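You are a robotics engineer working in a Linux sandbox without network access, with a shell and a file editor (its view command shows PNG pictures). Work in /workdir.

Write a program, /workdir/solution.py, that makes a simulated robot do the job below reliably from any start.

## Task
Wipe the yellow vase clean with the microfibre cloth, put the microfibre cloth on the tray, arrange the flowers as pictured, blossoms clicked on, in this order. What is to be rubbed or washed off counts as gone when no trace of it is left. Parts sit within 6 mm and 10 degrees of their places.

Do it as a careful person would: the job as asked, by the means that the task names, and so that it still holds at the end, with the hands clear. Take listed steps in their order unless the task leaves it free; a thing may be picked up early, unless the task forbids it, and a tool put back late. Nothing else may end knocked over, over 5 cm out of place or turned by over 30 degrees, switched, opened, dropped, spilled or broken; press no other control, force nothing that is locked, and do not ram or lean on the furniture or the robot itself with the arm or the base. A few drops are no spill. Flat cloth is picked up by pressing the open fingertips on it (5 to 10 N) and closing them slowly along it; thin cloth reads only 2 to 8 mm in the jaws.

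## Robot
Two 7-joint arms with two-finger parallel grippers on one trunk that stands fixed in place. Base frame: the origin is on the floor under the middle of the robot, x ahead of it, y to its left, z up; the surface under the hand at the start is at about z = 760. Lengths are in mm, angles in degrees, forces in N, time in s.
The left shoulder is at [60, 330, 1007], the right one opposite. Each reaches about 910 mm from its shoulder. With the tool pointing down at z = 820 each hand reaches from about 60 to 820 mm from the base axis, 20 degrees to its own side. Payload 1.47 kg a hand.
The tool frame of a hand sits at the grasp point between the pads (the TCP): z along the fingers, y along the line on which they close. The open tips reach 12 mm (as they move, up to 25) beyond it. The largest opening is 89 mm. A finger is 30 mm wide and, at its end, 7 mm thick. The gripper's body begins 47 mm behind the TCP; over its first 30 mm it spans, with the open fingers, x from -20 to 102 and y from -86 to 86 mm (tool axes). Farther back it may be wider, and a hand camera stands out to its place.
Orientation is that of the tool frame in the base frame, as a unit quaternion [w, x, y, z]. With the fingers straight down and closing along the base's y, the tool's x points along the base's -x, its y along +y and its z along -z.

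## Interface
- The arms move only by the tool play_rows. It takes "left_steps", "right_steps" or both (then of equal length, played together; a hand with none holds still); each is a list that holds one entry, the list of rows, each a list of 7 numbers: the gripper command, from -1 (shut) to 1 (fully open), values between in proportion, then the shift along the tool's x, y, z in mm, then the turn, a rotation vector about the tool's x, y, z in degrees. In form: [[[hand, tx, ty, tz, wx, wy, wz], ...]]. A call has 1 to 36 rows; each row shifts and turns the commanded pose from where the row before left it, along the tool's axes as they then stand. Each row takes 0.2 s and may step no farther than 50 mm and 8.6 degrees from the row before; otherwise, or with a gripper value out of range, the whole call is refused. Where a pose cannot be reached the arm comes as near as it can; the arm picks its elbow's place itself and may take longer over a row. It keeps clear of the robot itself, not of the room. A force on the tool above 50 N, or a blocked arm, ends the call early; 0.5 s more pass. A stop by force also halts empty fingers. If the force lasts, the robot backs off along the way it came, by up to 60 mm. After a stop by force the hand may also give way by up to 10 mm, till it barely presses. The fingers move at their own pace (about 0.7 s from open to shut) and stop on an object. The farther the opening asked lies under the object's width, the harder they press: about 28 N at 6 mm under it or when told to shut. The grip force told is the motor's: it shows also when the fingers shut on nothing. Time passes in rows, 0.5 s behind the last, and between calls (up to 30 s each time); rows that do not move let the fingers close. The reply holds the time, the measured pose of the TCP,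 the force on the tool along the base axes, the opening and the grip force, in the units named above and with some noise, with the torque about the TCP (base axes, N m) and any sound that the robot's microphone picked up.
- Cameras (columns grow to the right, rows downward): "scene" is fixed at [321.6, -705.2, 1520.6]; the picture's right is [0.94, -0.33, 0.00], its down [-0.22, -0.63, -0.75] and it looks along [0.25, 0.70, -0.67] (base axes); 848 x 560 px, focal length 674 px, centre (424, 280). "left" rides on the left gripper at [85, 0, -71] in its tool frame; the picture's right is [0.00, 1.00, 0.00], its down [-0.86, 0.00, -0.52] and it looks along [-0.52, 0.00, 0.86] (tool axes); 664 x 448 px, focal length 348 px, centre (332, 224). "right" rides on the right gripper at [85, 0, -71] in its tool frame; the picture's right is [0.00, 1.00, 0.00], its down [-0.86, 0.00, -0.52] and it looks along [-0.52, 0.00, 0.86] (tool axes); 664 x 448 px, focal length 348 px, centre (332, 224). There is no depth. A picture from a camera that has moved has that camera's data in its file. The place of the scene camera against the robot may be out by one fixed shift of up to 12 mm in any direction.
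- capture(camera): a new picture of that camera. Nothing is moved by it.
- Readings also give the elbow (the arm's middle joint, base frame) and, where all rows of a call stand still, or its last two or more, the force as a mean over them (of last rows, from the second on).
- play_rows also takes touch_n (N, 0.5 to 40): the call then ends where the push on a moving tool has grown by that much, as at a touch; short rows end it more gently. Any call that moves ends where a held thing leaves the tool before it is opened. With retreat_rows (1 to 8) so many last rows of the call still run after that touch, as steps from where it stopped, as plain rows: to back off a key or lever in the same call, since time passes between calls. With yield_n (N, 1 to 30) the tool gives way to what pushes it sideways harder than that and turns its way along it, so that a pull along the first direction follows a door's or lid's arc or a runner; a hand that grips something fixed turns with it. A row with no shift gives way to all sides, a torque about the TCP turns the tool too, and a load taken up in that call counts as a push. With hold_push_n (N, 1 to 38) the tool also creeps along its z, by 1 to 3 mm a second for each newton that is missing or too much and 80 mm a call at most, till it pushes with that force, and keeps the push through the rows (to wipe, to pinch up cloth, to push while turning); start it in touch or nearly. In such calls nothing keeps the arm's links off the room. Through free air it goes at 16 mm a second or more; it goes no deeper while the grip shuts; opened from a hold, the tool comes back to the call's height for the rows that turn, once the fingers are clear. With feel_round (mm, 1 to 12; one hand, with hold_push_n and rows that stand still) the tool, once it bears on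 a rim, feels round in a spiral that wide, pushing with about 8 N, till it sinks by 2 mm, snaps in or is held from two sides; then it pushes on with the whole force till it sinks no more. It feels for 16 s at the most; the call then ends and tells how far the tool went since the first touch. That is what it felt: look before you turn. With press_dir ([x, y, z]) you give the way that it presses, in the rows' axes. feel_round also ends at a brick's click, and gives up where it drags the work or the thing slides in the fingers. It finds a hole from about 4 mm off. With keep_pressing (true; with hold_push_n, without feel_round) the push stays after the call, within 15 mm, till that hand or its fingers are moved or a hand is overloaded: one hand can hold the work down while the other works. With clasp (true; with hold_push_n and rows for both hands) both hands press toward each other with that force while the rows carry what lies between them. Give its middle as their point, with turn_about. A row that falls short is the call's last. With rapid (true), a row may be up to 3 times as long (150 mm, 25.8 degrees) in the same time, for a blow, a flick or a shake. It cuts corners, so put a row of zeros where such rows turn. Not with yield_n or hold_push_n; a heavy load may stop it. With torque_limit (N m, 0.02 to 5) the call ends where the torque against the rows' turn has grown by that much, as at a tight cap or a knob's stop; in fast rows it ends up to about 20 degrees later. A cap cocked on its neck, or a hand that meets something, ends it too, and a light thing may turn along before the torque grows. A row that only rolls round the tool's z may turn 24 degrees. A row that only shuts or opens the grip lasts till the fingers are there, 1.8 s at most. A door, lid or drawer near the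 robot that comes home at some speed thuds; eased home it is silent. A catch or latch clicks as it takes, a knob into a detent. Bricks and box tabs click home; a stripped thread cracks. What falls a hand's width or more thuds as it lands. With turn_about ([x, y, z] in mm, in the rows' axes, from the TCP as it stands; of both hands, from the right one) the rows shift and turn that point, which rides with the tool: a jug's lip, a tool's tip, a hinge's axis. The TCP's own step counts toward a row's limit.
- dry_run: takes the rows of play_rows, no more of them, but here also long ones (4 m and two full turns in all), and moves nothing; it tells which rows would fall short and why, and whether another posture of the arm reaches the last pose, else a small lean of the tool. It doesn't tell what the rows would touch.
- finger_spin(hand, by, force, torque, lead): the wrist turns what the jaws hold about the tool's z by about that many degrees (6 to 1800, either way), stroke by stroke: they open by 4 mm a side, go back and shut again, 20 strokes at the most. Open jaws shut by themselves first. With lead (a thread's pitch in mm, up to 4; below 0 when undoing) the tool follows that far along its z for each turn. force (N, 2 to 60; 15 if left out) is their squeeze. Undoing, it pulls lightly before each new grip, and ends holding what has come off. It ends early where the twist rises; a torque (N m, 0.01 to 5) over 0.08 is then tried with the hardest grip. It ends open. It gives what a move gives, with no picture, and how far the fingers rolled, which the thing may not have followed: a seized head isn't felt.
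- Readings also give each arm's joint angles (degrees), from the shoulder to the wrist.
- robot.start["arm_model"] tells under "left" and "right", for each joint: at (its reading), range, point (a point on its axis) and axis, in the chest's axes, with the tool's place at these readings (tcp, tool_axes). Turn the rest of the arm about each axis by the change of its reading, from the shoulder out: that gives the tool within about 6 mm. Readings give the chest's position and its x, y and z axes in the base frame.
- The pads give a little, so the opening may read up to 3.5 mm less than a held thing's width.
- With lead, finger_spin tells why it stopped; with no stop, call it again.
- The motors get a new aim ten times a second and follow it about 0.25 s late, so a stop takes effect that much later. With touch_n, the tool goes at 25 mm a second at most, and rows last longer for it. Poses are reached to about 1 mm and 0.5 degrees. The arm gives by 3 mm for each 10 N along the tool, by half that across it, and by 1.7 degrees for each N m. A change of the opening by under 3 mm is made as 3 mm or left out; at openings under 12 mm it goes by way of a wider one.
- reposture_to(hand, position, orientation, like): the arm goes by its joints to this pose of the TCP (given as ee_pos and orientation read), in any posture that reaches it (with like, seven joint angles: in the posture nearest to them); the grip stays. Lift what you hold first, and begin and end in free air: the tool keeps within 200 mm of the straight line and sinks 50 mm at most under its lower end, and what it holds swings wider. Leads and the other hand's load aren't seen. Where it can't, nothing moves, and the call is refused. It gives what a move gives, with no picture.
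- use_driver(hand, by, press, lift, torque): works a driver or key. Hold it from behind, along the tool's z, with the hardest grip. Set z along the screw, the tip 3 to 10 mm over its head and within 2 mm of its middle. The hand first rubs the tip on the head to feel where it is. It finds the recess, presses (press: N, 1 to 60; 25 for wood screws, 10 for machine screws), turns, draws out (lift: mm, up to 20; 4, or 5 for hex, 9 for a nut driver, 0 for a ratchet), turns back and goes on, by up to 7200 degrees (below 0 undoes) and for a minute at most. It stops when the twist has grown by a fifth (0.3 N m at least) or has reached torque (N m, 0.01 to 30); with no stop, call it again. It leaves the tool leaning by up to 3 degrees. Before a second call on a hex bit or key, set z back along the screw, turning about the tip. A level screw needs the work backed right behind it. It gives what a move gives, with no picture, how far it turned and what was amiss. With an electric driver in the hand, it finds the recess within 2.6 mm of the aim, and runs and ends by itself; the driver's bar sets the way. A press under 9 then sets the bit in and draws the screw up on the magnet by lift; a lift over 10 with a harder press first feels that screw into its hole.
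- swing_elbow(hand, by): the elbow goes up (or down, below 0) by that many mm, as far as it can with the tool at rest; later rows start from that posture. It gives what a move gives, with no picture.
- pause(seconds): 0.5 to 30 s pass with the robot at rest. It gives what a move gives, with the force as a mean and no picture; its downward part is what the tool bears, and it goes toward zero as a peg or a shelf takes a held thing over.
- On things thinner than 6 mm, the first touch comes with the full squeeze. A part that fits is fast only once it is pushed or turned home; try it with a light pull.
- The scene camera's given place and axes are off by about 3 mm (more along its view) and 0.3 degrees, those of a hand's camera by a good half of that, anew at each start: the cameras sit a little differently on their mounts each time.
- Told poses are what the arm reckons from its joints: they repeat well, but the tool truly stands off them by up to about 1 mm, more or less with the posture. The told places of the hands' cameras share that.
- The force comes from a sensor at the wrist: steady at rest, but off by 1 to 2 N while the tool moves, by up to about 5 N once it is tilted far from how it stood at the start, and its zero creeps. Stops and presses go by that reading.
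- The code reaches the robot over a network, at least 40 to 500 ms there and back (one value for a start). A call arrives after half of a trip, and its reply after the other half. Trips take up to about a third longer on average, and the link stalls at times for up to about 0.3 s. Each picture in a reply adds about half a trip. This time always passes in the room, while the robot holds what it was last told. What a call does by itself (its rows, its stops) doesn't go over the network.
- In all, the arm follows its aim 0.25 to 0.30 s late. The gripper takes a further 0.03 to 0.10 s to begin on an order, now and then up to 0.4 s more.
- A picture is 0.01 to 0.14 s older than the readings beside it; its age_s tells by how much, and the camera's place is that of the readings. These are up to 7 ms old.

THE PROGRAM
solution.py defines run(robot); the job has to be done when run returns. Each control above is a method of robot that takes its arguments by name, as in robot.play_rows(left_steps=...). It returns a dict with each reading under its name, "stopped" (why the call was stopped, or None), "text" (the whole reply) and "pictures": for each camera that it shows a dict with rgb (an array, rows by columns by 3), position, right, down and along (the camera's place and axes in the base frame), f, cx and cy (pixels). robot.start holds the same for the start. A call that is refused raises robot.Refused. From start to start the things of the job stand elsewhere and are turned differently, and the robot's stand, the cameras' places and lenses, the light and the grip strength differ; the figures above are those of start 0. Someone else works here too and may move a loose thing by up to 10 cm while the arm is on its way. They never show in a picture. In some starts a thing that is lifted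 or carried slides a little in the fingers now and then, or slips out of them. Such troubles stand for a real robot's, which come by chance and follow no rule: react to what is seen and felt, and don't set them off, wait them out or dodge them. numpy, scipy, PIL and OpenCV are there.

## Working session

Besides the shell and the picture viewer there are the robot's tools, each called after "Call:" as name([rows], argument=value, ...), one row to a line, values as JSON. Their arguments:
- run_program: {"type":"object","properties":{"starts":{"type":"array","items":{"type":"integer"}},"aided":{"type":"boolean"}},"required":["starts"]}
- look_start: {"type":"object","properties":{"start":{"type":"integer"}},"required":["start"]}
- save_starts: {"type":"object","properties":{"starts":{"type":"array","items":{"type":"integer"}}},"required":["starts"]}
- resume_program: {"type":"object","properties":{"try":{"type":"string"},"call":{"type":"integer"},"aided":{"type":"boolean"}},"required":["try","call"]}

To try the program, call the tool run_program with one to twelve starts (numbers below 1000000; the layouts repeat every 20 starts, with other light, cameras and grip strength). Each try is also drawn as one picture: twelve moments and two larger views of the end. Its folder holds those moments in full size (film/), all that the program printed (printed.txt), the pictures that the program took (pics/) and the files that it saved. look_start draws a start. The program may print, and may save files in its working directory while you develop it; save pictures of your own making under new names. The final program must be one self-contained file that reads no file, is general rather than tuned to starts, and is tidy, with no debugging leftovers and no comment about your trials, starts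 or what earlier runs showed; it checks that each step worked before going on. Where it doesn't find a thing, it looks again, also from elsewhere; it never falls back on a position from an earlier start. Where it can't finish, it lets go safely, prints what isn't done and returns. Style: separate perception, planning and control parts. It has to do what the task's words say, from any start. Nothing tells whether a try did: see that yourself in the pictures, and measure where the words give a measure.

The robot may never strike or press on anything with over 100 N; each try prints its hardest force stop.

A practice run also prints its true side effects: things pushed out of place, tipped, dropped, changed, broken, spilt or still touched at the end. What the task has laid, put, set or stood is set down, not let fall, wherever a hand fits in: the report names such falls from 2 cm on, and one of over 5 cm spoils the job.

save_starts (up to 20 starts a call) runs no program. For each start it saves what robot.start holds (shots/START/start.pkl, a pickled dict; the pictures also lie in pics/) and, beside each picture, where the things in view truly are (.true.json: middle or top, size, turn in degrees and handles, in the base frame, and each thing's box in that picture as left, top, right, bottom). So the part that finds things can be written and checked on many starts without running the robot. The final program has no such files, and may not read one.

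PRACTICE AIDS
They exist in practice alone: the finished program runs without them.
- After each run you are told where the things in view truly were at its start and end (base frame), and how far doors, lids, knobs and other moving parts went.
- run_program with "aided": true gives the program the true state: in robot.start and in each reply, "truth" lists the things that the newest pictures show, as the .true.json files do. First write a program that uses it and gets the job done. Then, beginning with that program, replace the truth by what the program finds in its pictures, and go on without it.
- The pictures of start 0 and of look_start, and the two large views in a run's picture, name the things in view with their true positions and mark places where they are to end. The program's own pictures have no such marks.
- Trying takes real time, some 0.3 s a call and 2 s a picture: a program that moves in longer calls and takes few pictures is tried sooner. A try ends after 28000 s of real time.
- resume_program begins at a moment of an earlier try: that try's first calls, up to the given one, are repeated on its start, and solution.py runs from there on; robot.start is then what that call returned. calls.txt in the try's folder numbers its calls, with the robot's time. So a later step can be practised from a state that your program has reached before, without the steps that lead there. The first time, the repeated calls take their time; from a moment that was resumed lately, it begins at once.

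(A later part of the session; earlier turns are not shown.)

```bash
cd /workdir; cat src/e_scene.py
```

```text
# =============================================================================
# Planning: the scene
# =============================================================================
def box(place, centre, half):
    return place @ pose(centre), np.array(half, float)


def ground_obstacles(ground):
    """The stand, the tray with the bottle, the unseen corner behind it, the leaflet and the cabinet at the left."""
    rods = [(carry(ground.stand, top * (1, 1, 0)), carry(ground.stand, top - drop * Z), radius)
            for tops, drop, radius in ((STAND_SOCKETS, 7, 11.0), (STAND_PEGS, 2, 4.0)) for top in tops]
    foot = origin(ground.bottle)
    rods += [(foot + 30 * Z, foot + 120 * Z, BOTTLE_RADIUS + 4),
             (foot + 160 * Z, foot + (BOTTLE_HEIGHT - 40) * Z, 55.0)]
    length, width, _ = TRAY_SIZE / 2
    slope = LEAFLET_FACE[2] - LEAFLET_FACE[1]
    face = ground.leaflet @ frame(LEAFLET_FACE.mean(0), slope, X)
    boxes = [box(ground.stand, (0, 0, 0), STAND_SIZE * (0.5, 0.5, 1) + (2, 2, 0)),
             box(ground.tray, (0, 0, 0), (length, width, TRAY_SIZE[2])),
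             box(ground.tray, (2 - length, 0, 0), (5, width + 2, TRAY_RIM)),
             box(ground.tray, (0, width - 2, 0), (length, 5, TRAY_RIM)),
             box(ground.tray, (length + 200, 0, 0), (205, 700, 450)),
             box(ground.tray, (length, width + 210, 0), (length - 20, 200, 450)),
             box(face, (5, 0, 0), (12, LEAFLET_FACE[1, 1] + 6, norm(slope) / 2 + 4)),
             box(ground.leaflet, (68, 0, 0), (32, LEAFLET_FACE[1, 1] + 6, LEAFLET_FACE[2, 2] + 4)),
             box(ground.table, (560, TABLE_WIDTH + 400, 0), (400, 400, 1500))]
    return Obstacles(rods, boxes)


def vase_obstacles(vase):
    foot = origin(vase)
    rim = foot + ring(31, VASE_HEIGHTS[-1] - 6, 8)
    return Obstacles([(foot + 40 * Z, foot + 52 * Z, 53.0), (foot + 60 * Z, foot + 105 * Z, 38.0)]
                     + [(a, b, 7.0) for a, b in zip(rim, np.roll(rim, 1, 0))])


def part_obstacles(parts, shrink=0.0):
    return Obstacles([(a, b, radius - shrink) for part in parts for a, b, radius in part.rods()], floor=0.0)


# Till the table is seen, the arms keep high over it and away from its left end.
UNSEEN_TABLE = Obstacles(boxes=[box(pose(), (700, 0, TABLE_Z), (480, 900, 270)),
                                box(pose(), (730, 1000, TABLE_Z), (400, 400, 1500))])


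@dataclass
class Scene:
    """Where things are, as far as is known."""
    ground: Ground
    vase: np.ndarray
    cloth: np.ndarray = None
    loose: list = field(default_factory=list)
    holder: np.ndarray = None                     # its pose, once it sits in the vase
    sprigs: dict = field(default_factory=dict)    # tube -> pose in the holder's frame, turned as its blossom is
    blossoms: set = field(default_factory=set)    # the tubes whose sprigs bear one
    misses: list = field(default_factory=list)    # tool poses of grasps that failed

    def put_holder(self, place):
        """Note that the holder sits in the vase at that place."""
        self.holder = frame(origin(place), Z, axis_of(place, 0))
        self.vase = pose(origin(place) * (1, 1, 0) + TABLE_Z * Z)

    def sprig(self, tube):
        return Part("sprig", self.holder @ self.sprigs[tube])

    def blossom(self, tube):
        return Part(blossom_colour(tube), self.sprig(tube).place @ pose(BUD_TOP * Z))

    def flowers(self):
        return [self.sprig(tube) for tube in self.sprigs] + [self.blossom(tube) for tube in self.blossoms]

    def mounted(self):
        return [] if self.holder is None else [Part("holder", self.holder), *self.flowers()]

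    def steps_left(self):
        """Kinds and tubes of the parts still to be mounted, in the leaflet's order; the far left first."""
        tubes = list(range(len(HOLDER_MOUTHS)))
        if self.holder is not None:
            tubes[1:] = sorted(tubes[1:], key=lambda tube: -axis_of(self.holder @ HOLDER_MOUTHS[tube]) @ (1, 2, 0))
        return ([("holder", None)] * (self.holder is None)
                + [("sprig", tube) for tube in tubes if tube not in self.sprigs]
                + [(blossom_colour(tube), tube) for tube in tubes if tube not in self.blossoms])

    def seats(self, kind, tube):
        """The poses in which a part is mounted, one for each way that it may be turned."""
        if kind == "holder":
            return pose(origin(self.vase) + HOLDER_SEAT * Z) @ turn(Z, HOLDER_YAW + np.arange(4) * 90.0)
        rolls = turn(Z, np.arange(0, 360, 15))
        if kind == "sprig":
            return self.holder @ HOLDER_MOUTHS[tube] @ pose(-SPRIG_SINKS * Z) @ rolls
        return self.sprig(tube).place @ pose(BUD_TOP * Z) @ rolls

    def fixed(self):
        """All obstacles but the loose parts and the cloth."""
        return ground_obstacles(self.ground) + vase_obstacles(self.vase) + part_obstacles(self.mounted())

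    def soft(self):
        """The loose parts and the cloth as obstacles."""
        half = (CLOTH_RADIUS, CLOTH_RADIUS, CLOTH_HEIGHT)
        cloth = [] if self.cloth is None else [box(pose(), self.cloth, half)]
        return part_obstacles(self.loose) + Obstacles(boxes=cloth, floor=0.0)

    def obstacles(self):
        return self.fixed() + self.soft()

    def spots_for(self, kind, step, around=None, radius=150.0):
        """Points on the surfaces where a loose part of that kind may be."""
        if kind == "sprig":  # its leaves may stand out over an edge or a socket
            return self.ground.open_spots(step, around, radius, -25.0)
        points = self.ground.open_spots(step, around, radius, 8.0)
        return points[self.fixed().distance(points + 14 * Z) > 1]

    def covers(self, kind):
        """Convex pieces over what might be mistaken for a loose part of that kind."""
        pieces = [carry(self.ground.leaflet, LEAFLET_FACE), *part_pieces(self.mounted())]
        pieces += [carry(self.vase, piece) for piece in VASE_LOOK.pieces]
        if self.cloth is not None and kind not in BLOSSOM_LOOKS:
            pieces.append(self.cloth + np.vstack([ring(1.8 * CLOTH_RADIUS, 10), ring(1.3 * CLOTH_RADIUS, CLOTH_HEIGHT)]))
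        return pieces


def blossom_colour(tube):
    return "pink" if tube else "white"


# =============================================================================
# Planning: grasps
# =============================================================================
@dataclass(frozen=True)
class Grip:
    """A way to hold a thing."""
    name: str
    use: str         # what the hand can do with the thing then: "mount" it, "pass" it on or only "rest" it
    opening: float   # with which the fingers come and go
    widths: tuple    # between which the shut fingers read if they hold it
    heights: tuple   # of the gripped spot on the thing's axis, the best first
    depths: tuple    # of the fingertips beyond that spot, the best first
    slack: tuple     # how far it may sit off in the fingers: across, between them, along its axis, and turns
    cost: float = 0.0

    def reach(self):
        return finger_reach(np.mean(self.widths))

    def holds(self, azimuths, leans):
        """Tool poses that come down on the thing's axis, leaning with the camera on the lower side."""
        tools = pose(self.heights[0] * Z) @ turn(Z, azimuths) @ turn(Y, leans) @ turn(X, 180)
        return backed(tools, self.reach() - self.depths[0] + np.abs(leans) / 12 * (self.name == "bud"))


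BY_TUBE = Grip("tube", "mount", 36, (9, 17), (50,), (9,), (2.5, 1.5, 1.5, 1, 4, 5))
BY_PETALS = Grip("petals", "mount", 50, (22, 39), (PETAL_HEIGHT,), (11,), (2.5, 1.5, 1.0, 3, 5, 8))
BY_BUD = Grip("bud", "mount", 30, (7.5, 14), (107,), (5,), (1.8, 1, 1.2, 1.2, 5, 0))
BY_STEM = Grip("stem", "pass", 22, (2, 8), (26, 18, 33, 10), (8, 6, 4.5, 3, 1.5), (2.5, 1.5, 3, 1.5, 6, 0), 1.5)
BY_LEAVES = Grip("leaves", "pass", 52, (3, 42), (70,), (12, 9, 6), (4, 4, 4, 10, 10, 0), 3.5)
BY_HEAD = Grip("head", "rest", 20, (4, 14), (114, 118), (8, 6, 4), (3, 2, 3, 3, 10, 0), 6.0)
BY_SIDES = Grip("sides", "rest", 50, (20, 39), (22, 16), (11, 8), (3, 3, 3, 8, 8, 10), 4.0)
BY_FOOT = Grip("foot", "rest", 30, (8, 16), (-4,), (9,), (3, 2, 3, 4, 8, 10), 7.0)
BY_FOLD = Grip("fold", "rest", 60, (2.5, 35), (), (), ())
BLOSSOM_GRIPS = (BY_PETALS, BY_SIDES, replace(BY_SIDES, opening=43, cost=5.5), BY_FOOT)
# The grips for each kind of part: first the one from its top, then ever less handy ones from any side.
GRIPS = {"holder": (BY_TUBE,), "pink": BLOSSOM_GRIPS, "white": BLOSSOM_GRIPS,
         "sprig": (BY_BUD, BY_STEM, replace(BY_STEM, opening=14, cost=2.5), BY_LEAVES, BY_HEAD)}
LEAN_COSTS = {"tube": {-20: 0.6, -10: 0.2, 0: 0.0, 10: 0.15, 20: 0.5},
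              "petals": {0: 0.1, 10: 0.0, 20: 0.2, 30: 0.7, 40: 1.5},
              "bud": {0: 0.0, 10: 0.3, 20: 0.9},
              "foot": {120: 0.3, 130: 0.0, 140: 0.6, 215: 1.0}}
HOVER = 60.0        # the hand waits so far behind a grasp
RISES = {"holder": 70.0, "sprig": 75.0, "pink": 32.0, "white": 32.0}  # a held part waits so far over its seat
DETOUR_COST = 4.5   # of setting a part down and taking it anew
PARKS = {"left": (170, 580, 1150), "right": (170, -580, 1150)}


@dataclass
class Held:
    """A thing in a hand, with its pose in the tool frame, and how often it has missed its seat."""
    part: Part
    grip: Grip
    misses: int = 0

    def hand(self):
        return np.vstack([hand_balls(np.mean(self.grip.widths)), self.part.balls()])

    def leaving(self):
        """Balls that fill the hand as it lets go and draws back."""
        hand = hand_balls(self.grip.opening)
        return np.vstack([hand, *(hand[2 * FINGER_BALLS:] - (0, 0, back, 0) for back in (HOVER / 2, HOVER))])

    def hand_up(self):
        """The turn about the part's axis that brings the hand to the part's x side."""
        return turn(Z, -azimuth_of((0.3, 0, -1) @ self.part.place[:3, :3]))


@dataclass
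class Plan:
    """A tool pose, the joint angles from which the hand comes to it, and what that costs."""
    side: str
    tool: np.ndarray
    joints: np.ndarray
    cost: float
    grip: Grip = None
    part: Part = None


def fingers_gap(obstacles, hand, tools):
    fingers = hand[:2 * FINGER_BALLS]
    return obstacles.clearance(carry(tools, fingers[:, :3]), fingers[:, 3])


def cheapest(plans):
    return min((plan for plan in plans if plan), key=lambda plan: plan.cost, default=None)


def axial_grasps(part, grip):
    """Tool poses that take the part from one of its ends, with their leans and costs."""
    azimuths, leans = grid(np.arange(45, 360, 90) if grip is BY_TUBE else np.arange(0, 360, 18),
                           list(LEAN_COSTS[grip.name]))
    costs = np.array([LEAN_COSTS[grip.name][lean] for lean in leans])
    if grip is BY_PETALS:  # three petals on the pads hold better than two
        costs += 0.8 * (azimuths % 36 == 0)
    return part.place @ grip.holds(azimuths, leans), leans, costs


def side_grasps(part, grip, risk):
    """Tool poses that take the part from above as it lies, the best for each direction, and their costs with risk."""
    axis, sprig = axis_of(part.place), part.kind == "sprig"
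    azimuths, leans, spins = grid(np.arange(0, 360, 30), np.arange(0, 76, 15) if sprig else (0, 20, 40),
                                  np.arange(0, 360, 180 if sprig else 30))
    fingers = -heading(azimuths, 90 - leans)
    ways = frame(np.zeros(3), fingers, axis if sprig else heading(azimuth_of(axis))) @ turn(Z, spins)
    costs = leans / 90 + (np.abs(fingers @ axis) / 2 if sprig else 0.5 * np.sin(np.radians(spins)) ** 2)
    kept = ((leans > 0) | (azimuths == 0)) & ((np.abs(fingers @ axis) < 0.52) | (not sprig))
    shifts = [(0, 0)] + [(7, 0), (-7, 0), (0, 2), (0, -2)] * (not sprig)
    spot, depth, shift = np.array(grid(*(range(len(v)) for v in (grip.heights, grip.depths, shifts))), int)
    offsets = np.column_stack([np.array(shifts)[shift], np.array(grip.depths)[depth] - grip.reach()])
    tools = pose(carry(part.place, along(*grip.heights))[spot]) @ ways[kept, None] @ pose(offsets)
    extra = risk(tools) + 0.06 * spot ** 2 + 0.08 * depth ** 2 + 0.4 * (shift > 0)
    if not sprig:  # a blossom can only be stood up if no part of the hand is then under its foot
        hand = hand_balls(grip.opening)
        extra += 3 * ((carry(inverse(part.place) @ tools, hand[:, :3])[..., 2] - hand[:, 3]).min(-1) < 2.5)
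    best = (np.arange(len(tools)), extra.argmin(1))
    return tools[best], costs[kept] + extra[best]


def parked(kinematics, side):
    """Joint angles at which the arm is out of the way."""
    return kinematics.solve(frame(PARKS[side], -Z, np.subtract(PARKS[side], kinematics.points[0]))[None])[0][0]


def opposite(side):
    return SIDES[1 - SIDES.index(side)]


class Planner:
    """Chooses hands, grasps and postures in the scene; joints holds each arm's present angles."""

    def __init__(self, scene, kinematics, joints):
        self.scene, self.kinematics, self.joints = scene, kinematics, joints
        self.parks = {side: arm.obstacles(parked(arm, side), hand_balls(FULL_OPENING), 15)
                      for side, arm in kinematics.items()}

    def rate(self, side, hand, obstacles, stages, least_gap, costs):
        """Joint angles at the first stage and full costs of the candidates that pass through the stages."""
        joints, full = np.zeros((len(costs), 7)), np.full(len(costs), np.inf)
        worth = np.flatnonzero(np.isfinite(costs))
        reach = Reach(self.kinematics[side], hand, obstacles)
        joints[worth], strain = reach.rate([stage[worth] for stage in stages], least_gap)
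        worth, strain = worth[np.isfinite(strain)], strain[np.isfinite(strain)]
        if len(worth):
            room = replace(reach, obstacles=obstacles + self.parks[opposite(side)]).gap(joints[worth])
            full[worth] = (costs[worth] + strain + norm(joints[worth] - self.joints[side]) / 400
                           + np.where(room < least_gap, np.inf, np.clip(1 - room / 20, 0, 1) ** 2))
        return joints, full

    def choose(self, side, hand, obstacles, stages, least_gap, costs):
        """The plan for the cheapest candidate's last stage, or None."""
        joints, costs = self.rate(side, hand, obstacles, stages, least_gap, costs)
        if not np.isfinite(costs).any():
            return None
        best = costs.argmin()
        return Plan(side, stages[-1][best], joints[best], costs[best])

    @staticmethod
    def tightness(hand, obstacles, tools, wanted=10.0):
        """A cost for coming near the rods among the obstacles."""
        gaps = Obstacles(obstacles.rods, floor=0.0).clearance(carry(tools, hand[:, :3]), hand[:, 3])
        return 1.5 * np.clip(1 - gaps / wanted, 0, None) ** 2

    def put(self, side, held, tube):
        """How the hand mounts what it holds."""
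        kind, place = held.part.kind, held.part.place
        seats = self.scene.seats(kind, tube)
        tools, way = seats @ inverse(place), axis_of(seats[0]) * RISES[kind]
        hand, obstacles = hand_balls(held.grip.opening), self.scene.obstacles()
< truncated lines 294-321 >
...    obstacles = fixed + part_obstacles([part]) + part_obstacles(others, shrink=3.0)
        hand, shut = hand_balls(grip.opening), hand_balls(np.mean(grip.widths))

        def risk(tools):
            """What it costs that the fingers come near things there, or have missed there before."""
            hard = fixed.near(part.middle(), 160)
            clear = ((fingers_gap(obstacles.near(part.middle(), 160), hand, tools) > 1.2)
                     & (fingers_gap(hard, shut, tools) > 0.2))
            posts = fingers_gap(Obstacles(hard.rods, floor=0.0), hand, tools)
            costs = np.where(clear, np.clip(1.5 - posts / 4, 0, None), np.inf)
            for miss in self.scene.misses:
                alike = (axis_of(tools) @ axis_of(miss) > 0.94) & (np.abs(axis_of(tools, 1) @ axis_of(miss, 1)) > 0.9)
                costs += alike * np.clip(3 - norm(origin(tools) - origin(miss)) / 8, 0, None)
            return costs

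        if grip.name in LEAN_COSTS:
            tools, leans, costs = axial_grasps(part, grip)
            costs += risk(tools)
        else:
            tools, costs = side_grasps(part, grip, risk)
        if grip.use == "mount":
            onward = {side: np.array([sequels[side][lean] for lean in leans]) for side in SIDES}
        else:
            onward = {side: min(sequels[opposite(side)].values()) if grip.use == "pass" else 1.0 for side in SIDES}
        balls = part.balls()
        buried = part_obstacles(others).clearance(balls[:, :3] + along(12, 24)[:, None], balls[:, 3]).min() < -4
        missed = sum(norm(origin(miss) - part.middle()) < 70 for miss in self.scene.misses)
        costs = (costs + grip.cost + 1.5 * buried + missed + 4 * max(SURE - part.score, 0)
                 + self.tightness(hand, fixed + part_obstacles(others), tools))
        stages = [backed(tools, HOVER), shifted(tools, lift_of(part)), backed(tools, 20), tools]
        for side in SIDES:
            extra = np.minimum(onward[side], np.inf if grip is BY_BUD else DETOUR_COST)
            plan = self.choose(side, hand, obstacles, stages, 1.2, costs + extra)
            yield plan and replace(plan, grip=grip, part=part)

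    def rest(self, side, held):
        """Where to set down what the hand holds, so that either hand can take it from there."""
        obstacles, ground, kind = self.scene.obstacles(), self.scene.ground, held.part.kind
        points = ground.open_spots(40, None, 0.0, 65.0)
        points = points[(points[:, 2] == TABLE_Z) & (ground.height(points, 40) == TABLE_Z)]
        room = Obstacles(obstacles.rods, obstacles.boxes, 0.0).distance(points + 15 * Z)
        costs = np.clip(1 - room / 75, 0, None) * 4 + np.where(room < 28, np.inf, 0)
        for kinematics in self.kinematics.values():
            tools = frame(points + 40 * Z, -Z, points - kinematics.points[0])
            joints, reached = kinematics.solve(tools)
            costs += np.where(reached, kinematics.strain(joints), 3)
        best = np.argsort(costs)[:16]
        ways, extra = self._rests(held, points[best])
        places = turned(points[best], ways)
        tools, balls = places @ inverse(held.part.place), Part(kind, pose()).balls()
        centres = carry(places, balls[:, :3])
        room = np.minimum(Obstacles(obstacles.rods, obstacles.boxes, 0.0).clearance(centres, balls[:, 3]),
                          ground.inside(centres).min(1) - 35)
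        hand = hand_balls(held.grip.opening)
        lifts = np.clip(1.5 - Obstacles().clearance(carry(tools, hand[:, :3]), hand[:, 3]), 0, 12)  # off the table
        tools = shifted(tools, np.outer(lifts, Z))
        costs = (costs[best, None] + extra).ravel() + np.where(room < 8, np.inf, lifts / 2)
        return self.choose(side, hand, obstacles, [shifted(tools, HOVER * Z), backed(tools, 40), tools], 1.0, costs)

    def _rests(self, held, points):
        """The ways in which the held part can be set on the table, and what each of them costs at the points."""
        if held.part.kind == "sprig":
            azimuths, elevations = grid(np.arange(0, 360, 30), (10, 22, 36))
            ways = frame(3 * Z - 55 * heading(azimuths), heading(azimuths, elevations), Z)
            return ways @ held.hand_up(), elevations / 12
        upright = turn(Z, np.arange(0, 360, 20))
        if held.grip.use == "mount":
            return upright, np.zeros(len(upright))
        # A blossom that cannot be stood up is laid so that a hand can come at it from the side of its petals.
        azimuths, elevations, rolls = grid(np.arange(0, 360, 30), (LYING, 5, -10), np.arange(-40, 41, 20))
        tools = shifted(turned(points, tipped(azimuths)) @ BY_SIDES.holds(180, LYING - 70), 8 * Z)
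        onward = np.min([self.rate(side, hand_balls(BY_SIDES.opening), self.scene.obstacles(),
                                   [backed(tools, HOVER), tools], 1.0, np.zeros(len(tools)))[1] for side in SIDES], 0)
        costs = 4 + np.abs(rolls) / 40 + (LYING - elevations) / 20 + np.minimum(onward, 5).reshape(len(points), -1)
        lying = pose(3 * Z) @ tipped(azimuths, elevations) @ turn(Z, rolls) @ held.hand_up()
        return np.vstack([upright, lying]), np.pad(costs, ((0, 0), (len(upright), 0)))

    def show(self, side, held, tube):
        """How the hand shows the sprig to the other one, which is to take its bud and plant it; or None."""
        other, obstacles = opposite(side), self.scene.obstacles()
        lean_costs = self.lean_costs(other, "sprig", tube)
        if np.isinf(min(lean_costs.values())):
            return None
        toward = np.sign(self.kinematics[other].points[0, 1])
        x, y, z, azimuths, elevations = grid(np.arange(280, 600, 70), np.arange(-280, 281, 80), (860, 930, 1010),
                                             toward * np.array([60, 90, 120]), (30, 55))
        places = (frame(np.stack([x, y, z], 1), heading(azimuths, elevations), Z)
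                  @ held.hand_up() @ pose(-PART_MIDDLES["sprig"] * Z))
        over_table = self.scene.ground.inside(carry(places, along(0, SPRIG_LENGTH))).min(1) > 60
        tools = places @ inverse(held.part.place)
        joints, costs = self.rate(side, held.hand(), obstacles, [tools, backed(tools, HOVER)], 25,
                                  np.where(over_table, (z - 860) / 200, np.inf))
        found = []
        for i in np.argsort(costs)[:min(40, np.isfinite(costs).sum())]:
            taking = self.take(other, places[i], self.kinematics[side].obstacles(joints[i], held.leaving()), lean_costs)
            if taking:
                found.append(Plan(side, tools[i], joints[i], costs[i] + taking.cost))
            if len(found) == 8:
                break
        return cheapest(found)

    def take(self, side, sprig, giver, lean_costs):
        """How the hand takes the bud of a sprig that is shown to it, beside the giver's arm."""
        azimuths, leans = grid(np.arange(0, 360, 30), list(lean_costs))
        hand, tools, obstacles = hand_balls(BY_BUD.opening), sprig @ BY_BUD.holds(azimuths, leans), self.scene.obstacles()
        stages = [backed(tools, HOVER), backed(tools, 30), tools]
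        room = Reach(self.kinematics[side], hand, obstacles).hand_gap(stages[0])
        costs = (np.array([lean_costs[lean] + LEAN_COSTS["bud"][lean] for lean in leans])
                 + np.clip(3 - room / 15, 0, 3) + self.tightness(hand, obstacles, tools, 50))
        return self.choose(side, hand, obstacles + giver, stages, 12, costs)

    def nudge(self, side, tube):
        """How the shut fingertips press on a mounted blossom."""
        top, hand = self.scene.blossom(tube).place @ pose(PETAL_TOP * Z), hand_balls(0)
        tools = backed(top @ turn(Z, np.arange(0, 360, 15)) @ turn(X, 180), finger_reach(0))
        return self.choose(side, hand, self.scene.obstacles(), [backed(tools, 40), backed(tools, 6)], 2.0,
                           np.zeros(len(tools)))

    def view(self, side, hand, target, azimuth, elevation, distance):
        """How the hand's camera gets to see the target from about that direction and distance."""
        turns, tilts, steps, rolls = grid((0, -15, 15, -35, 35), (0, 15), (0, 60), np.arange(0, 360, 30))
        out = heading(azimuth + turns, np.minimum(elevation + tilts, 90))
        cameras = frame(target + (distance + steps)[:, None] * out, -out, heading(azimuth + 90)) @ turn(Z, rolls)
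        tools = cameras @ inverse(CAMERA_IN_TOOL)
        costs = (np.abs(turns) + tilts) / 30 + steps / 100 + angle_between(axis_of(tools), -Z) / 60
        return self.choose(side, hand, self.scene.obstacles(), [tools], 25, costs)

    def flank(self, side, hand, sprig, elevations, others, tried):
        """How the hand's camera gets to see the top of a sprig past the fingers, and not from a pose that was tried."""
        around = np.arange(0, 360, 30)
        azimuths, elevations, distances, rolls = grid(around, elevations, (185, 235), around)
        target, out = carry(sprig, BUD_TOP * Z), heading(azimuths, elevations) @ sprig[:3, :3].T
        tools = frame(target + distances[:, None] * out, -out) @ turn(Z, rolls) @ turn(X, -10) @ inverse(CAMERA_IN_TOOL)
        obstacles = self.scene.obstacles() + others
        before = obstacles.distance(target + np.multiply.outer(np.arange(35, 180, 12), out)).min(0)
        greens, depths = self.scene.soft() + part_obstacles(self.scene.mounted()), np.arange(35, 700, 14)
        behind = (greens.distance(target - np.multiply.outer(depths, out)) / (15 + depths[:, None] / 5)).min(0)
        costs = (4 * np.clip(1 - before / 20, 0, 2) + 1.5 * np.clip(1 - behind, 0, 2) + elevations / 60
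                 + distances / 150 + angle_between(axis_of(tools), -Z) / 90)
        for tool in tried:
            costs += 10 * (angle_between(out, carry(tool, origin(CAMERA_IN_TOOL)) - target) < 35)
        return self.choose(side, hand, obstacles, [tools], 30, costs)

    def cloth(self, side, points):
        """How to pinch the cloth at, or lay it on, the first of the points that is in reach."""
        azimuths, leans, order = grid(np.arange(0, 360, 15), (0, -8, 8, -16, 16), range(len(points)))
        tips = points[order.astype(int)] + 14 * Z
        tools = backed(pose(tips) @ turn(Z, azimuths) @ turn(Y, leans) @ turn(X, 180), finger_reach(BY_FOLD.opening))
        hand, obstacles = hand_balls(BY_FOLD.opening), self.scene.fixed() + part_obstacles(self.scene.loose)
        costs = np.abs(leans) / 10 + order / 2 + self.tightness(hand, obstacles, tools, 35)
        return self.choose(side, hand, obstacles, [shifted(tools, height * Z) for height in (130, 60, 0)], 4, costs)

    def rim(self, side, turning=0.0, others=Obstacles()):
        """How the hand takes the vase by its rim, to hold it or to turn it by so much."""
        azimuths, leans = grid(np.arange(0, 360, 15), (0, -12, 12, -24, 24))
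        top, hand = pose(origin(self.scene.vase) + (VASE_HEIGHTS[-1] - 1) * Z), hand_balls(FULL_OPENING)
        tools = [top @ turn(Z, azimuths + swing) @ turn(Y, leans) @ turn(X, 180)
                 for swing in np.linspace(0, turning, int(abs(turning) / 20) + 2)]
        obstacles = ground_obstacles(self.scene.ground) + part_obstacles(self.scene.loose) + others
        costs = np.abs(leans) / 20 + 2 * self.tightness(hand, others, tools[0], 50)
        return self.choose(side, hand, obstacles, [backed(tools[0], HOVER), *tools, *tools[-2::-1]], 15, costs)

    def wipe(self, mark):
        """The plan for the hand that holds the vase, that for the one that wipes, and its strokes."""
        foot, found, hand = origin(self.scene.vase), [], hand_balls(12)
        clear = ground_obstacles(self.scene.ground) + part_obstacles(self.scene.loose)
        for side in SIDES:
            if not self.cloth(side, self.scene.cloth[None]):
                continue
            toward = np.sign(self.kinematics[side].points[0, 1])
            facings, tilts, ways = grid([mark.azimuth, *toward * np.arange(60, 151, 10)], (26, 38), (1, -1))
            wipe = Wipe(foot, mark, facings, tilts, ways)
            stages = [wipe.ready(), *(wipe.tool(turn, height, 15) for turn, height in wipe.corners())]
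            pad = carry(wipe.tool(0, mark.height, 20), finger_reach(12) * Z) * (1, 1, 0) + (TABLE_Z + 30) * Z
            costs = (np.abs(wrap(facings - 100 * toward)) / 50 + (facings != mark.azimuth) + (tilts - 26) / 30
                     + np.clip(1 - part_obstacles(self.scene.loose).distance(pad) / 70, 0, 1)
                     + self.tightness(hand, clear, stages[1], 25))
            joints, costs = self.rate(side, hand, clear, stages, 5, costs)
            for i in np.argsort(costs)[:min(6, np.isfinite(costs).sum())]:
                postures = self.kinematics[side].follow(np.tile(joints[i], (3, 1)), np.array(stages)[(0, 4, 5), i], 10)
                hold = self.rim(opposite(side), 0.0, self.kinematics[side].obstacles(postures[0], hand))
                if hold:
                    found.append((costs[i] + hold.cost / 2, hold, Plan(side, stages[0][i], joints[i], costs[i]),
                                  Wipe(foot, mark, facings[i], tilts[i], ways[i])))
        if not found:
            raise Trouble("the mark cannot be reached")
        return min(found, key=lambda entry: entry[0])[1:]


@dataclass
class Wipe:
    """Tool poses for wiping a mark on a vase that is turned so that the mark faces a given way."""
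    foot: np.ndarray
    mark: Mark
    facing: float
    tilt: float  # of the fingers below the level
    way: float   # 1 or -1: the side on which the camera rides

    def tool(self, turn, height, offset):
        """The pose with the fingertips so far off the wall, at a height and so far round from the mark."""
        around, fingers = self.facing + turn, -heading(self.facing + 0.7 * turn, self.tilt)
        tips = self.foot + height * Z + vase_radius(height) * heading(around) + offset * heading(around, 15)
        return backed(frame(tips, fingers, np.cross(Z, fingers) * np.expand_dims(self.way, -1)), finger_reach(12))

    def ready(self):
        return shifted(self.tool(0, self.mark.height, 80), 30 * Z)

    def corners(self):
        low, high = self.heights()[[0, -1]]
        return [(-self.sweep(), low), (0, low), (self.sweep(), low), (self.sweep(), high), (-self.sweep(), high)]

    def sweep(self):
        return np.clip(self.mark.sweep, 12, 24)

    def heights(self):
        rise = max(self.mark.rise + 3, 18)
        return np.linspace(max(self.mark.height - rise, 45), min(self.mark.height + rise, 104), 4)

    def strokes(self, shares, offset):
        """Up and down strokes at these shares of the mark's half width."""
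        heights = [*self.heights(), *self.heights()[-2::-1]]
        return [self.tool(share * self.sweep(), height, offset) for share in shares for height in heights]


def lift_of(part):
    """The way along which a part comes free: a standing sprig is drawn out along its stem."""
    return HOVER * (axis_of(part.place) if part.is_standing_sprig() else Z)
```

```bash
cd /workdir; cat src/b_shapes.py src/g_cell.py
```

```text
# =============================================================================
# Shapes of the things and of the hand
# =============================================================================
TABLE_Z, TABLE_WIDTH = 760.0, 1210.0

VASE_HEIGHTS = (0, 10, 25, 45, 60, 75, 90, 105, 120, 130, 144)
VASE_RADII = (28, 38, 47, 51.5, 50, 46, 40, 34, 31, 31.5, 36)
VASE_RIM_WIDTHS = (62, 80)

HOLDER_SEAT = 122.0          # height of the seated holder's underside in the vase
HOLDER_YAW = 45.0            # the leaflet shows the tubes on the diagonals ...
VASE_FRONT = 174.0           # ... of a vase whose marked side has this azimuth
# Mouths of the five tubes in the holder's frame, the middle one first; z points out.
HOLDER_MOUTHS = frame(
    np.vstack([56.0 * Z, ring(25.5, 33.7, 4)]),
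    np.vstack([Z, heading(np.arange(4) * 90.0, 70.0)]))

# A sprig's frame sits at the end of its stem, with z toward the peg.
SPRIG_LENGTH = 118.0
SPRIG_SINKS = 30.0
BUD_TOP, BUD_WIDTH = 111.0, 11.0

# A blossom's frame sits at the mouth of its tube, with z toward the petals and x to a petal's tip.
PETAL = np.array([(4.6, 0, 17), (6.1, 4.4, 16), (9.1, 7.5, 17.3), (12.8, 7.9, 20), (16.1, 5, 21.4), (18.1, 0, 22.8),
                  (15.8, -3.8, 23.5), (12, -6.8, 24), (7.5, -7.3, 22.5), (5.1, -4.6, 18)])
PETAL_HEIGHT, PETAL_TOP = 22.0, 24.0
PEG_SINKS = 7.0
LYING = 21.0  # the elevation of its axis when it lies on its side

# The frames of the stand, the tray and the leaflet sit on the table, with x away from their front.
STAND_SIZE = np.array([240.0, 220.0, 12.0])
STAND_SOCKETS = np.array([(90, 70, 40), (90, 0, 40), (90, -70, 40), (32, 35, 40), (32, -35, 40)], float)
STAND_PEGS = np.array([(-32, 71, 22), (-32, 19, 22), (-32, -34, 22), (-88, 71, 22), (-88, 19, 22)], float)
TRAY_SIZE, TRAY_RIM = np.array([363.0, 270.0, 5.0]), 30.0
LEAFLET_FACE = np.array([(-94, -210, 3), (-94, 210, 3), (38, 210, 265), (38, -210, 265)], float)
CLOTH_HEIGHT, CLOTH_RADIUS = 45.0, 62.0
BOTTLE_RADIUS, BOTTLE_HEIGHT = 38.0, 246.0

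# Rods (two ends and a radius) that fill each kind of part, and the height of its middle.
BLOSSOM_RODS = [(5 * Z, 13 * Z, 6.5)] + [(19 * Z, tip, 6.0) for tip in ring(12.3, 20, 5)]
PART_RODS = {
    "holder": [(12 * Z, carry(mouth, -5 * Z), 6.5) for mouth in HOLDER_MOUTHS]
    + [(a, b, 12.0) for a, b in zip(ring(27, 14, 8), np.roll(ring(27, 14, 8), 1, 0))],
    "sprig": [(2 * Z, 48 * Z, 2.5), (63 * Z, 84 * Z, 16.0), (102 * Z, 112 * Z, 6.0)],
    "pink": BLOSSOM_RODS,
    "white": BLOSSOM_RODS,
    "cloth": [(0 * Z, 0 * Z, CLOTH_RADIUS)],
}
NAMES = {"holder": "holder", "sprig": "sprig", "pink": "pink blossom", "white": "white blossom", "cloth": "cloth"}
PART_MIDDLES = {"holder": 28.0, "sprig": 59.0, "pink": 12.0, "white": 12.0}

SIDES = ("left", "right")
FULL_OPENING, EMPTY = 88.8, 1.5  # what the fingers read when open, and at most when shut on nothing
FINGER_BALLS = 23
CAMERA_IN_TOOL = frame([85.1, 0.0, -70.65], (-0.5171, 0, 0.8559), Y)


@dataclass(eq=False)
class Part:
    """A part at a pose; score tells how clearly it was seen, and views holds the close ones that showed it there."""
    kind: str
    place: np.ndarray
    score: float = 1.0
    views: list = field(default_factory=list)

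    def middle(self):
        return carry(self.place, PART_MIDDLES[self.kind] * Z)

    def is_standing_sprig(self):
        return self.kind == "sprig" and axis_of(self.place)[2] > 0.8

    def rods(self):
        return [(carry(self.place, a), carry(self.place, b), radius) for a, b, radius in PART_RODS[self.kind]]

    def balls(self):
        return np.array([(*centre, radius) for a, b, radius in self.rods()
                         for centre in np.linspace(a, b, int(norm(b - a) / max(radius, 7)) + 1)])


def tipped(azimuths, elevations=LYING):
    """Poses of a blossom on its side, facing those ways; with a lower elevation it leans on its petals alone."""
    heights = 10.5 + (LYING - np.asarray(elevations)) / 4
    return frame(np.multiply.outer(heights, Z), heading(azimuths, elevations), Z) @ pose(-14 * Z)


def finger_reach(opening):
    """How far the fingertips stand beyond the TCP."""
    return float(np.interp(opening, (0, 12, 30, 55, 72, 89), (24, 25, 24.5, 22, 18.5, 12)))


def hand_balls(opening):
    """Balls (x, y, z, radius) that fill the hand, in the tool frame; the fingers come first."""
    half, tip = opening / 2, finger_reach(opening)
    knuckle = np.array([0, np.interp(opening, (0, 30, 55, 89), (43, 56, 66, 76)),
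                        np.interp(opening, (0, 30, 55, 89), (-45, -47, -53, -66)), 13])
    hinge = np.array([0, half + 11, tip - 44, 13])
    finger = [(x, half + 3.3, tip - z, 3.3) for x in (-12.3, -6, 0, 6, 12.3) for z in (3.3, 9)]
    finger += [(x, half + 6.3, tip - z, 6.5) for x in (-9.3, 0, 9.3) for z in (18, 27, 36)]
    finger += [hinge + (x, 0, 0, -3) for x in (-7, 7)] + [(hinge + knuckle) / 2, knuckle]
    body = [(3, y, z, r) for y in (-27, 0, 27) for z, r in ((-68, 33), (-100, 37), (-130, 39))]
    camera = [(92, 0, -82, 27), (65, 0, -105, 15), (-46, 0, -92, 24), (-46, 0, -110, 24)]
    wrist = [(0, 0, -165, 50), (0, 45, -165, 20), (0, 0, -210, 55), (0, 0, -250, 58)]
    finger = np.array(finger, float)
    return np.vstack([finger, finger * (1, -1, 1, 1), body, camera, wrist])


def ball_pieces(balls):
    """Convex pieces around balls, given as rows of a centre and a radius."""
    corners = 1.08 * np.vstack([ring(1.0, 0.0, 8), ring(0.7, 0.7, 6), ring(0.7, -0.7, 6), Z, -Z])
    return [ball[:3] + ball[3] * corners for ball in balls]


def finger_pieces(opening):
    """Convex pieces that cover the fingers as the hand's camera sees them, in the tool frame."""
    half, tip = opening / 2, finger_reach(opening)
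    hinge, _, knuckle = ball_pieces(hand_balls(opening)[FINGER_BALLS - 3:FINGER_BALLS])
    pieces = [np.stack(grid((-15.5, 15.5), (half - 0.7, half + thick), (tip - start, tip - end)), 1)
              for thick, start, end in ((7.5, -0.5, 15), (13.5, 12, 50))]
    pieces.append(np.vstack([hinge, knuckle]))
    return pieces + [piece * (1, -1, 1) for piece in pieces]


def vase_radius(height):
    return np.interp(height, VASE_HEIGHTS, VASE_RADII)


# =============================================================================
# Control: both arms in the scene
# =============================================================================
# Where each hand's camera stands for a survey, and the spot of the table that it looks at.
SURVEY = {"left": [((400, 300), (350, 280)), ((640, 260), (670, 270)), ((620, 40), (620, 40)), ((380, 60), (310, 60))],
          "right": [((340, -120), (280, -120)), ((580, -130), (580, -130)), ((570, -340), (570, -340)),
                    ((340, -340), (290, -370))]}
SURVEY_HEIGHT = 1200.0
CROSS = np.array([(0, 1), (1, 0), (0, -1), (-1, 0)], float)  # ways for a hand to step aside, along its x and y
PROBES = np.vstack([(0, 0), CROSS[[1, 3, 0, 2]], 1.1 * np.array([(1, 1), (-1, -1), (1, -1), (-1, 1)]), 2 * CROSS[1::2]])


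class Cell:
    """Gets the arms about the table and keeps the scene up to date."""

    def __init__(self, robot):
        self.robot, self.scene, self.surveys = robot, None, 0
        self.fresh = None  # the kind of part that was next to be mounted at the last survey
        self.arms = {side: Arm(robot, side) for side in SIDES}
        self.arms["left"].partner, self.arms["right"].partner = self.arms["right"], self.arms["left"]

    def planner(self):
        return Planner(self.scene, {side: arm.kinematics for side, arm in self.arms.items()},
                       {side: arm.joints for side, arm in self.arms.items()})

    def reach(self, arm):
        things = self.scene.obstacles() if self.scene else UNSEEN_TABLE
        return Reach(arm.kinematics, arm.hand(), things + arm.partner.obstacles())

    def travel(self, arm, joints):
        arm.parked = False
        beyond_table = (lambda points: self.scene.ground.inside(points) < 40) if arm.held else None
        reach = self.reach(arm)
        stops = reach.path(arm.joints, joints, 25, beyond_table) or reach.path(arm.joints, joints, 10, beyond_table)
        if stops is None:
            raise Trouble(f"the {arm.side} arm finds no clear path")
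        for stop in stops:
            arm.swing(stop)

    def park(self, arm):
        if not arm.parked:
            self.travel(arm, parked(arm.kinematics, arm.side))
            arm.parked = True

    def call(self, side):
        """The arm of that side, with the other one out of its way."""
        self.park(self.arms[side].partner)
        return self.arms[side]

    def look(self, arm, target=None):
        """A view from the hand, without its fingers and without the other arm where that is before the target."""
        view = View(self.robot.capture(camera=arm.side)["pictures"][arm.side], arm.camera_offset)
        (centres,), radii = arm.partner.kinematics.balls(arm.partner.joints, hand_balls(arm.partner.opening))
        depths, limit = view.project(centres)[1], np.inf if target is None else view.project(target)[1]
        balls = np.column_stack([centres, radii])[(depths > radii) & (depths < limit)]
        return view.without([carry(view.tool, piece) for piece in finger_pieces(arm.opening)] + ball_pieces(balls))

    def peek(self, arm, target, offsets):
        """Views of the target from about these offsets of the hand, and from where it waits."""
        reach, here, views = self.reach(arm), arm.aim, []
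        least = min(12.0, reach.gap(arm.joints)[0] - 1)
        x_shares, backs, y_shares = grid((1, 0.5, 0), (0, 25, 60), (1, 0.6))
        for x, y in offsets:
            steps = np.stack([x * x_shares, y * y_shares, -backs], 1)
            stages = [here @ pose(share * steps) for share in (0.35, 0.7, 1)]
            feasible = np.isfinite(reach.rate(stages, least, arm.joints)[1]) & (norm(steps[:, :2]) > 0)
            if feasible.any():
                arm.head_for(*[here] * bool(views), stages[-1][feasible.argmax()])
                views.append(self.look(arm, target))
        arm.go(here)
        return [*views, self.look(arm, target)]

    def face(self, target, azimuth, elevation, distance):
        """Bring the camera that gets there best to see the target from about that direction; gives its arm or None."""
        plan = cheapest(self.planner().view(side, arm.hand(), target, azimuth, elevation, distance)
                        for side, arm in self.arms.items())
        if plan is None:
            return None
        arm = self.call(plan.side)
        self.travel(arm, plan.joints)
        return arm

    def flanks(self, arms, sprig, elevations, giver=None):
        """Views of the sprig's top from one of the arms, from one side after the other; giver may be holding it."""
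        others, tried = giver.obstacles() if giver else Obstacles(), []
        for _ in range(3):
            plan = cheapest(self.planner().flank(arm.side, arm.hand(), sprig, elevations, others, tried) for arm in arms)
            if plan is None:
                raise Trouble("the sprig's top cannot be looked at")
            tried.append(plan.tool)
            arm = self.arms[plan.side] if giver else self.call(plan.side)
            self.travel(arm, plan.joints)
            views = self.peek(arm, carry(sprig, BUD_TOP * Z), 55 * CROSS[:3])
            yield past_load(views, arm.held.part) if arm.held else views

    def overview(self):
        """Views of the whole table from above; each time from somewhere else."""
        shift, views = 55 * heading(130.0 * self.surveys) * (self.surveys > 0), []
        self.surveys += 1
        for side, stations in SURVEY.items():
            arm = self.call(side)
            for station, spot in stations:
                position = shift + (*station, SURVEY_HEIGHT)
                ahead = unit((position - arm.kinematics.points[0]) * (1, 1, 0)) + X
                sight = np.array([*spot, TABLE_Z]) + shift - position
                tools = shifted(frame(position, sight, np.cross(sight, ahead)) @ inverse(CAMERA_IN_TOOL), along(0, 40))
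                joints, strain = self.reach(arm).rate([tools], 20)
                if np.isfinite(strain).any():
                    self.travel(arm, joints[np.isfinite(strain).argmax()])
                    views.append(self.look(arm))
        return views

    def survey(self):
        """Look over the table and find all that is not mounted yet."""
        views = self.overview()
        scene = self.scene or Scene(None, None)
        scene.ground = Ground.find(views, scene.ground)
        if scene.holder is None:
            place, score = find_vase(views)
            if score < CLEAR:
                raise Trouble("the vase is not seen")
            scene.vase = place
        else:
            self.follow_posy(views)
        scene.cloth, scene.loose, self.scene = find_cloth(views), [], scene
        kinds = [kind for kind, _ in scene.steps_left()]
        self.fresh = next(iter(kinds), None)
        for kind in dict.fromkeys(kinds):
            found = find_parts(blanked(views, scene.covers(kind)), kind, scene.spots_for(kind, 4),
                               kinds.count(kind) + {"holder": 0, "white": 2}.get(kind, 1))
            scene.loose += map(scene.ground.settle, found)
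            views = blanked(views, part_pieces(found[:kinds.count(kind)]))

    def follow_posy(self, views, least=SURE):
        """Find the holder in the vase anew; tells whether it was found. A small shift counts from that agreement on."""
        scene = self.scene

        def near(holder):
            flowers = part_pieces(replace(scene, holder=holder).flowers())
            return track(blanked(views, flowers), HOLDER_LOOK, holder, (2.5, 2.5, 1, 0, 0, 3), 25)

        place, score = near(scene.holder)
        if score < SURE:
            for part in find_parts(views, "holder", spots(4, origin(scene.vase), 130) + HOLDER_SEAT * Z, 1):
                seat = origin(part.place) * (1, 1, 0) + origin(scene.holder) * Z
                other = near(nearest(frame(seat, Z, axis_of(part.place, 0)) @ turn(Z, (0, 90, 180, 270)), scene.holder))
                place, score = other if other[1] > score + 0.1 else (place, score)
        if score > (CLEAR if norm(origin(place) - origin(scene.holder)) > 10 else least):
            scene.put_holder(place)
        return score > CLEAR

    def relocate(self, views, part):
        """Find the loose part anew in close views, at its place or nearby."""
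        scene = self.scene
        others = [other for other in scene.loose if other is not part and other.score > CLEAR
                  and norm(other.middle() - part.middle()) > 15]
        stand, score = fit(views, STAND_LOOK, scene.ground.stand, (4, 4, 0, 0, 0, 1.5))
        if score > SURE:
            scene.ground.stand = stand
        views = blanked(views, scene.covers(part.kind) + part_pieces(others))
        stayed = refit_part(views, part)
        for radius in (24, 132):
            found = find_parts(views, part.kind, scene.spots_for(part.kind, 3, part.middle(), radius), 1)
            best = max([stayed, *found], key=lambda candidate: candidate.score)
            if best.score > CLEAR:
                break
        else:
            scene.loose.remove(part)
            raise (Lost if part.score > CLEAR else Trouble)(f"the {NAMES[part.kind]} is not where it was seen")
        if part.views and stayed.score > max(CLEAR, best.score - 0.08):  # the earlier close views still hold
            views = part.views + views
            best = refit_part(views, part)
        by_buds = (find_standing(views, guess.place, scene.ground) for guess in (part, best) if guess.is_standing_sprig())
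        best = next((sprig for sprig in by_buds if sprig.score > SURE_OF_BUD), best)
        part.place, part.score, part.views = scene.ground.settle(best).place, best.score, views[-9:]

    @staticmethod
    def withdraw(arm):
        """Draw the hand back to where it last was in free air."""
        if arm.error(arm.refuge) > 5:
            arm.aim = arm.tool
            arm.move(arm.refuge, step=20, opening=None if arm.held else max(arm.opening, 14))
```

```bash
cd /workdir; sed -n 288,325p src/e_scene.py; cat src/f_arm.py
```

```text
    def put(self, side, held, tube):
        """How the hand mounts what it holds."""
        kind, place = held.part.kind, held.part.place
        seats = self.scene.seats(kind, tube)
        tools, way = seats @ inverse(place), axis_of(seats[0]) * RISES[kind]
        hand, obstacles = hand_balls(held.grip.opening), self.scene.obstacles()
        joint = carry(seats[0], SPRIG_SINKS * Z * (kind == "sprig"))
        sight = np.linspace(joint, carry(shifted(tools, way / 2), origin(CAMERA_IN_TOOL)), 12)[2:]
        others = [part for part in self.scene.flowers() if norm(carry(part.place, BUD_TOP * Z) - joint) > 10]
        costs = np.clip(1 - part_obstacles(others).distance(sight).min(0) / 8, 0, 2) / 2
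        costs += self.tightness(hand, part_obstacles(self.scene.flowers()), tools)
        stages = [shifted(tools, way), backed(tools, 40), shifted(tools, way / 2), tools]
        return self.choose(side, hand, obstacles, stages, 2.0, costs)

    def lean_costs(self, side, kind, tube):
        """For each lean of a grasp from the top, what it costs to mount the part with that hand."""
        grip, costs = GRIPS[kind][0], {}
        for lean in LEAN_COSTS[grip.name]:
            plan = self.put(side, Held(Part(kind, inverse(grip.holds(45.0, lean))), grip), tube)
            costs[lean] = plan.cost if plan else np.inf
        return costs

    def pick(self, parts, tube):
        """Which of the parts to take for the tube, with which hand and how."""
        kind, best = parts[0].kind, None
        sequels = {side: self.lean_costs(side, kind, tube) for side in SIDES}
        for grip in GRIPS[kind]:
            if best is None or best.cost > grip.cost + 1:
                best = cheapest([best, *(plan for part in parts for plan in self._picks(part, grip, sequels))])
        return best

    def _picks(self, part, grip, sequels):
        others, fixed = [other for other in self.scene.loose if other is not part], self.scene.fixed()
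        obstacles = fixed + part_obstacles([part]) + part_obstacles(others, shrink=3.0)
        hand, shut = hand_balls(grip.opening), hand_balls(np.mean(grip.widths))

        def risk(tools):
            """What it costs that the fingers come near things there, or have missed there before."""
# =============================================================================
# Control: one arm
# =============================================================================
class Arm:
    """Moves one arm and keeps its readings."""

    def __init__(self, robot, side):
        self.robot, self.side = robot, side
        self.kinematics = Kinematics(robot.start, side)
        self.partner, self.held, self.parked = None, None, False
        self.command, self.heard = 1.0, ""
        self._read(robot.start)
        self.aim = self.refuge = self.tool  # the commanded pose, and the last one in free air
        self.camera_offset = origin(self.tool @ CAMERA_IN_TOOL) - robot.start["pictures"][side]["position"]

    def _read(self, reply):
        w, x, y, z = reply[f"{self.side}_orientation"]
        self.tool = pose(reply[f"{self.side}_ee_pos"], Rotation.from_quat([x, y, z, w]).as_matrix())
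        self.joints = np.array(reply[f"{self.side}_joint angles"], float)
        self.opening = float(reply[f"{self.side}_grip_width"])
        self.heard += str(reply.get("heard") or "")
        self.stopped = reply.get("stopped")
        if self.stopped:  # after a stop, the rows of both hands go on from where they stand
            self.aim, self.partner.aim = self.tool, self.partner.tool
        if self.held and self.opening < EMPTY:
            kind, self.held = self.held.part.kind, None
            raise Lost(f"the {NAMES[kind]} has slipped out of the {self.side} hand")

    def hand(self):
        return self.held.hand() if self.held else hand_balls(self.opening)

    def obstacles(self):
        return self.kinematics.obstacles(self.joints, self.hand())

    def load(self):
        """The held part where it is now."""
        return Part(self.held.part.kind, self.tool @ self.held.part.place)

    def play(self, rows, **options):
        """Play the rows; tells whether they ran to their end."""
        for i in range(0, len(rows), 36):
            steps = [[float(value) for value in row] for row in rows[i:i + 36]]
            try:
                self._read(self.robot.play_rows(**{f"{self.side}_steps": [steps]}, **options))
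            except self.robot.Refused as refusal:
                self.aim = self.tool
                raise Trouble(f"a move of the {self.side} hand was refused: {refusal}") from refusal
            if self.stopped:
                return False
        return True

    def move(self, *goals, step=45.0, opening=None, **options):
        """Go through the tool poses in straight lines; tells whether nothing stopped the hand."""
        if opening is not None:
            self.command = min(1.0, 2 * opening / FULL_OPENING - 1)
        rows = []
        for goal in goals:
            count = max(norm(origin(goal) - origin(self.aim)) / step, norm(turn_between(self.aim, goal)) / 8.4)
            way = blend(self.aim, goal, max(1, math.ceil(count)))
            rows += [[self.command, *origin(inverse(a) @ b), *turn_between(a, b)] for a, b in zip(way, way[1:])]
            self.aim = goal
        return self.play(rows, **options)

    def error(self, goal):
        return norm(origin(goal) - origin(self.tool)) + 2 * norm(turn_between(self.tool, goal))

    def head_for(self, *goals, **options):
        """Move through free air, as near to the last goal as the arm gets."""
        if not self.move(*goals, **options):
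            raise Trouble(f"the {self.side} hand was stopped: {self.stopped}")
        if self.error(goals[-1]) > 3.5:
            self.aim = self.tool

    def go(self, *goals, **options):
        """Move through free air and make sure of arriving."""
        self.head_for(*goals, **options)
        if self.error(goals[-1]) > 3.5:
            self.head_for(goals[-1], step=15)
        if self.error(goals[-1]) > 6:
            raise Trouble(f"the {self.side} hand does not arrive")

    def touch(self, goal, force, step=4.0):
        """Creep toward the goal; tells whether the hand met something on the way."""
        start = self.aim
        if self.move(goal, step=step, touch_n=force):
            return False
        way = unit(origin(goal) - origin(start))
        self.aim = pose(origin(start) + way * dot(way, origin(self.tool) - origin(start)), goal[:3, :3])
        return True

    def grip(self, opening):
        """Set the opening; 0 shuts the fingers with full force."""
        self.move(self.aim, opening=opening)
        return self.opening

    def seize(self, part, grip):
        """Shut the fingers on the part and make sure that they hold something of its width."""
        if not grip.widths[0] <= self.grip(0) <= grip.widths[1]:
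            width = self.opening
            self.grip(grip.opening)
            raise Trouble(f"the {self.side} hand shut to {width:.1f} mm on the {NAMES[part.kind]}'s {grip.name}")
        self.held = Held(Part(part.kind, inverse(self.tool) @ part.place), grip)

    def release(self):
        """Open the fingers; gives the part where it was let go."""
        part, opening, self.held = self.load(), self.held.grip.opening, None
        self.grip(opening)
        return part

    def press(self, force, direction, rows=3):
        """Push with that force in a direction of the base frame."""
        self.play([[self.command, 0, 0, 0, 0, 0, 0]] * rows, hold_push_n=force,
                  press_dir=(unit(direction) @ self.tool[:3, :3]).tolist())
        self.aim = self.tool

    def swing(self, goal, splits=3):
        """Go to the joint angles along the straight line in joint space."""
        way = origin(self.kinematics.forward(np.linspace(self.joints, goal, 9))[0])
        bulge = norm(way - np.linspace(way[0], way[-1], 9)).max()
        sag = min(way[0, 2], way[-1, 2]) - way[:, 2].min()
        tool = self.kinematics.forward(goal)[0][0]
        if splits == 0 or (bulge < 120 and sag < 25):
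            x, y, z, w = Rotation.from_matrix(tool[:3, :3]).as_quat().tolist()
            try:
                reply = self.robot.reposture_to(hand=self.side, position=origin(tool).tolist(),
                                                orientation=[w, x, y, z], like=goal.tolist())
            except self.robot.Refused:
                if splits == 0:
                    return self.go(tool)
            else:
                self.aim = self.refuge = tool
                self._read(reply)
                if self.stopped or self.error(tool) > 15:
                    self.aim = self.refuge = self.tool
                    raise Trouble(f"the {self.side} arm was stopped: {self.stopped}")
                return None
        self.swing((self.joints + goal) / 2, splits - 1)
        return self.swing(goal, splits - 1)
```

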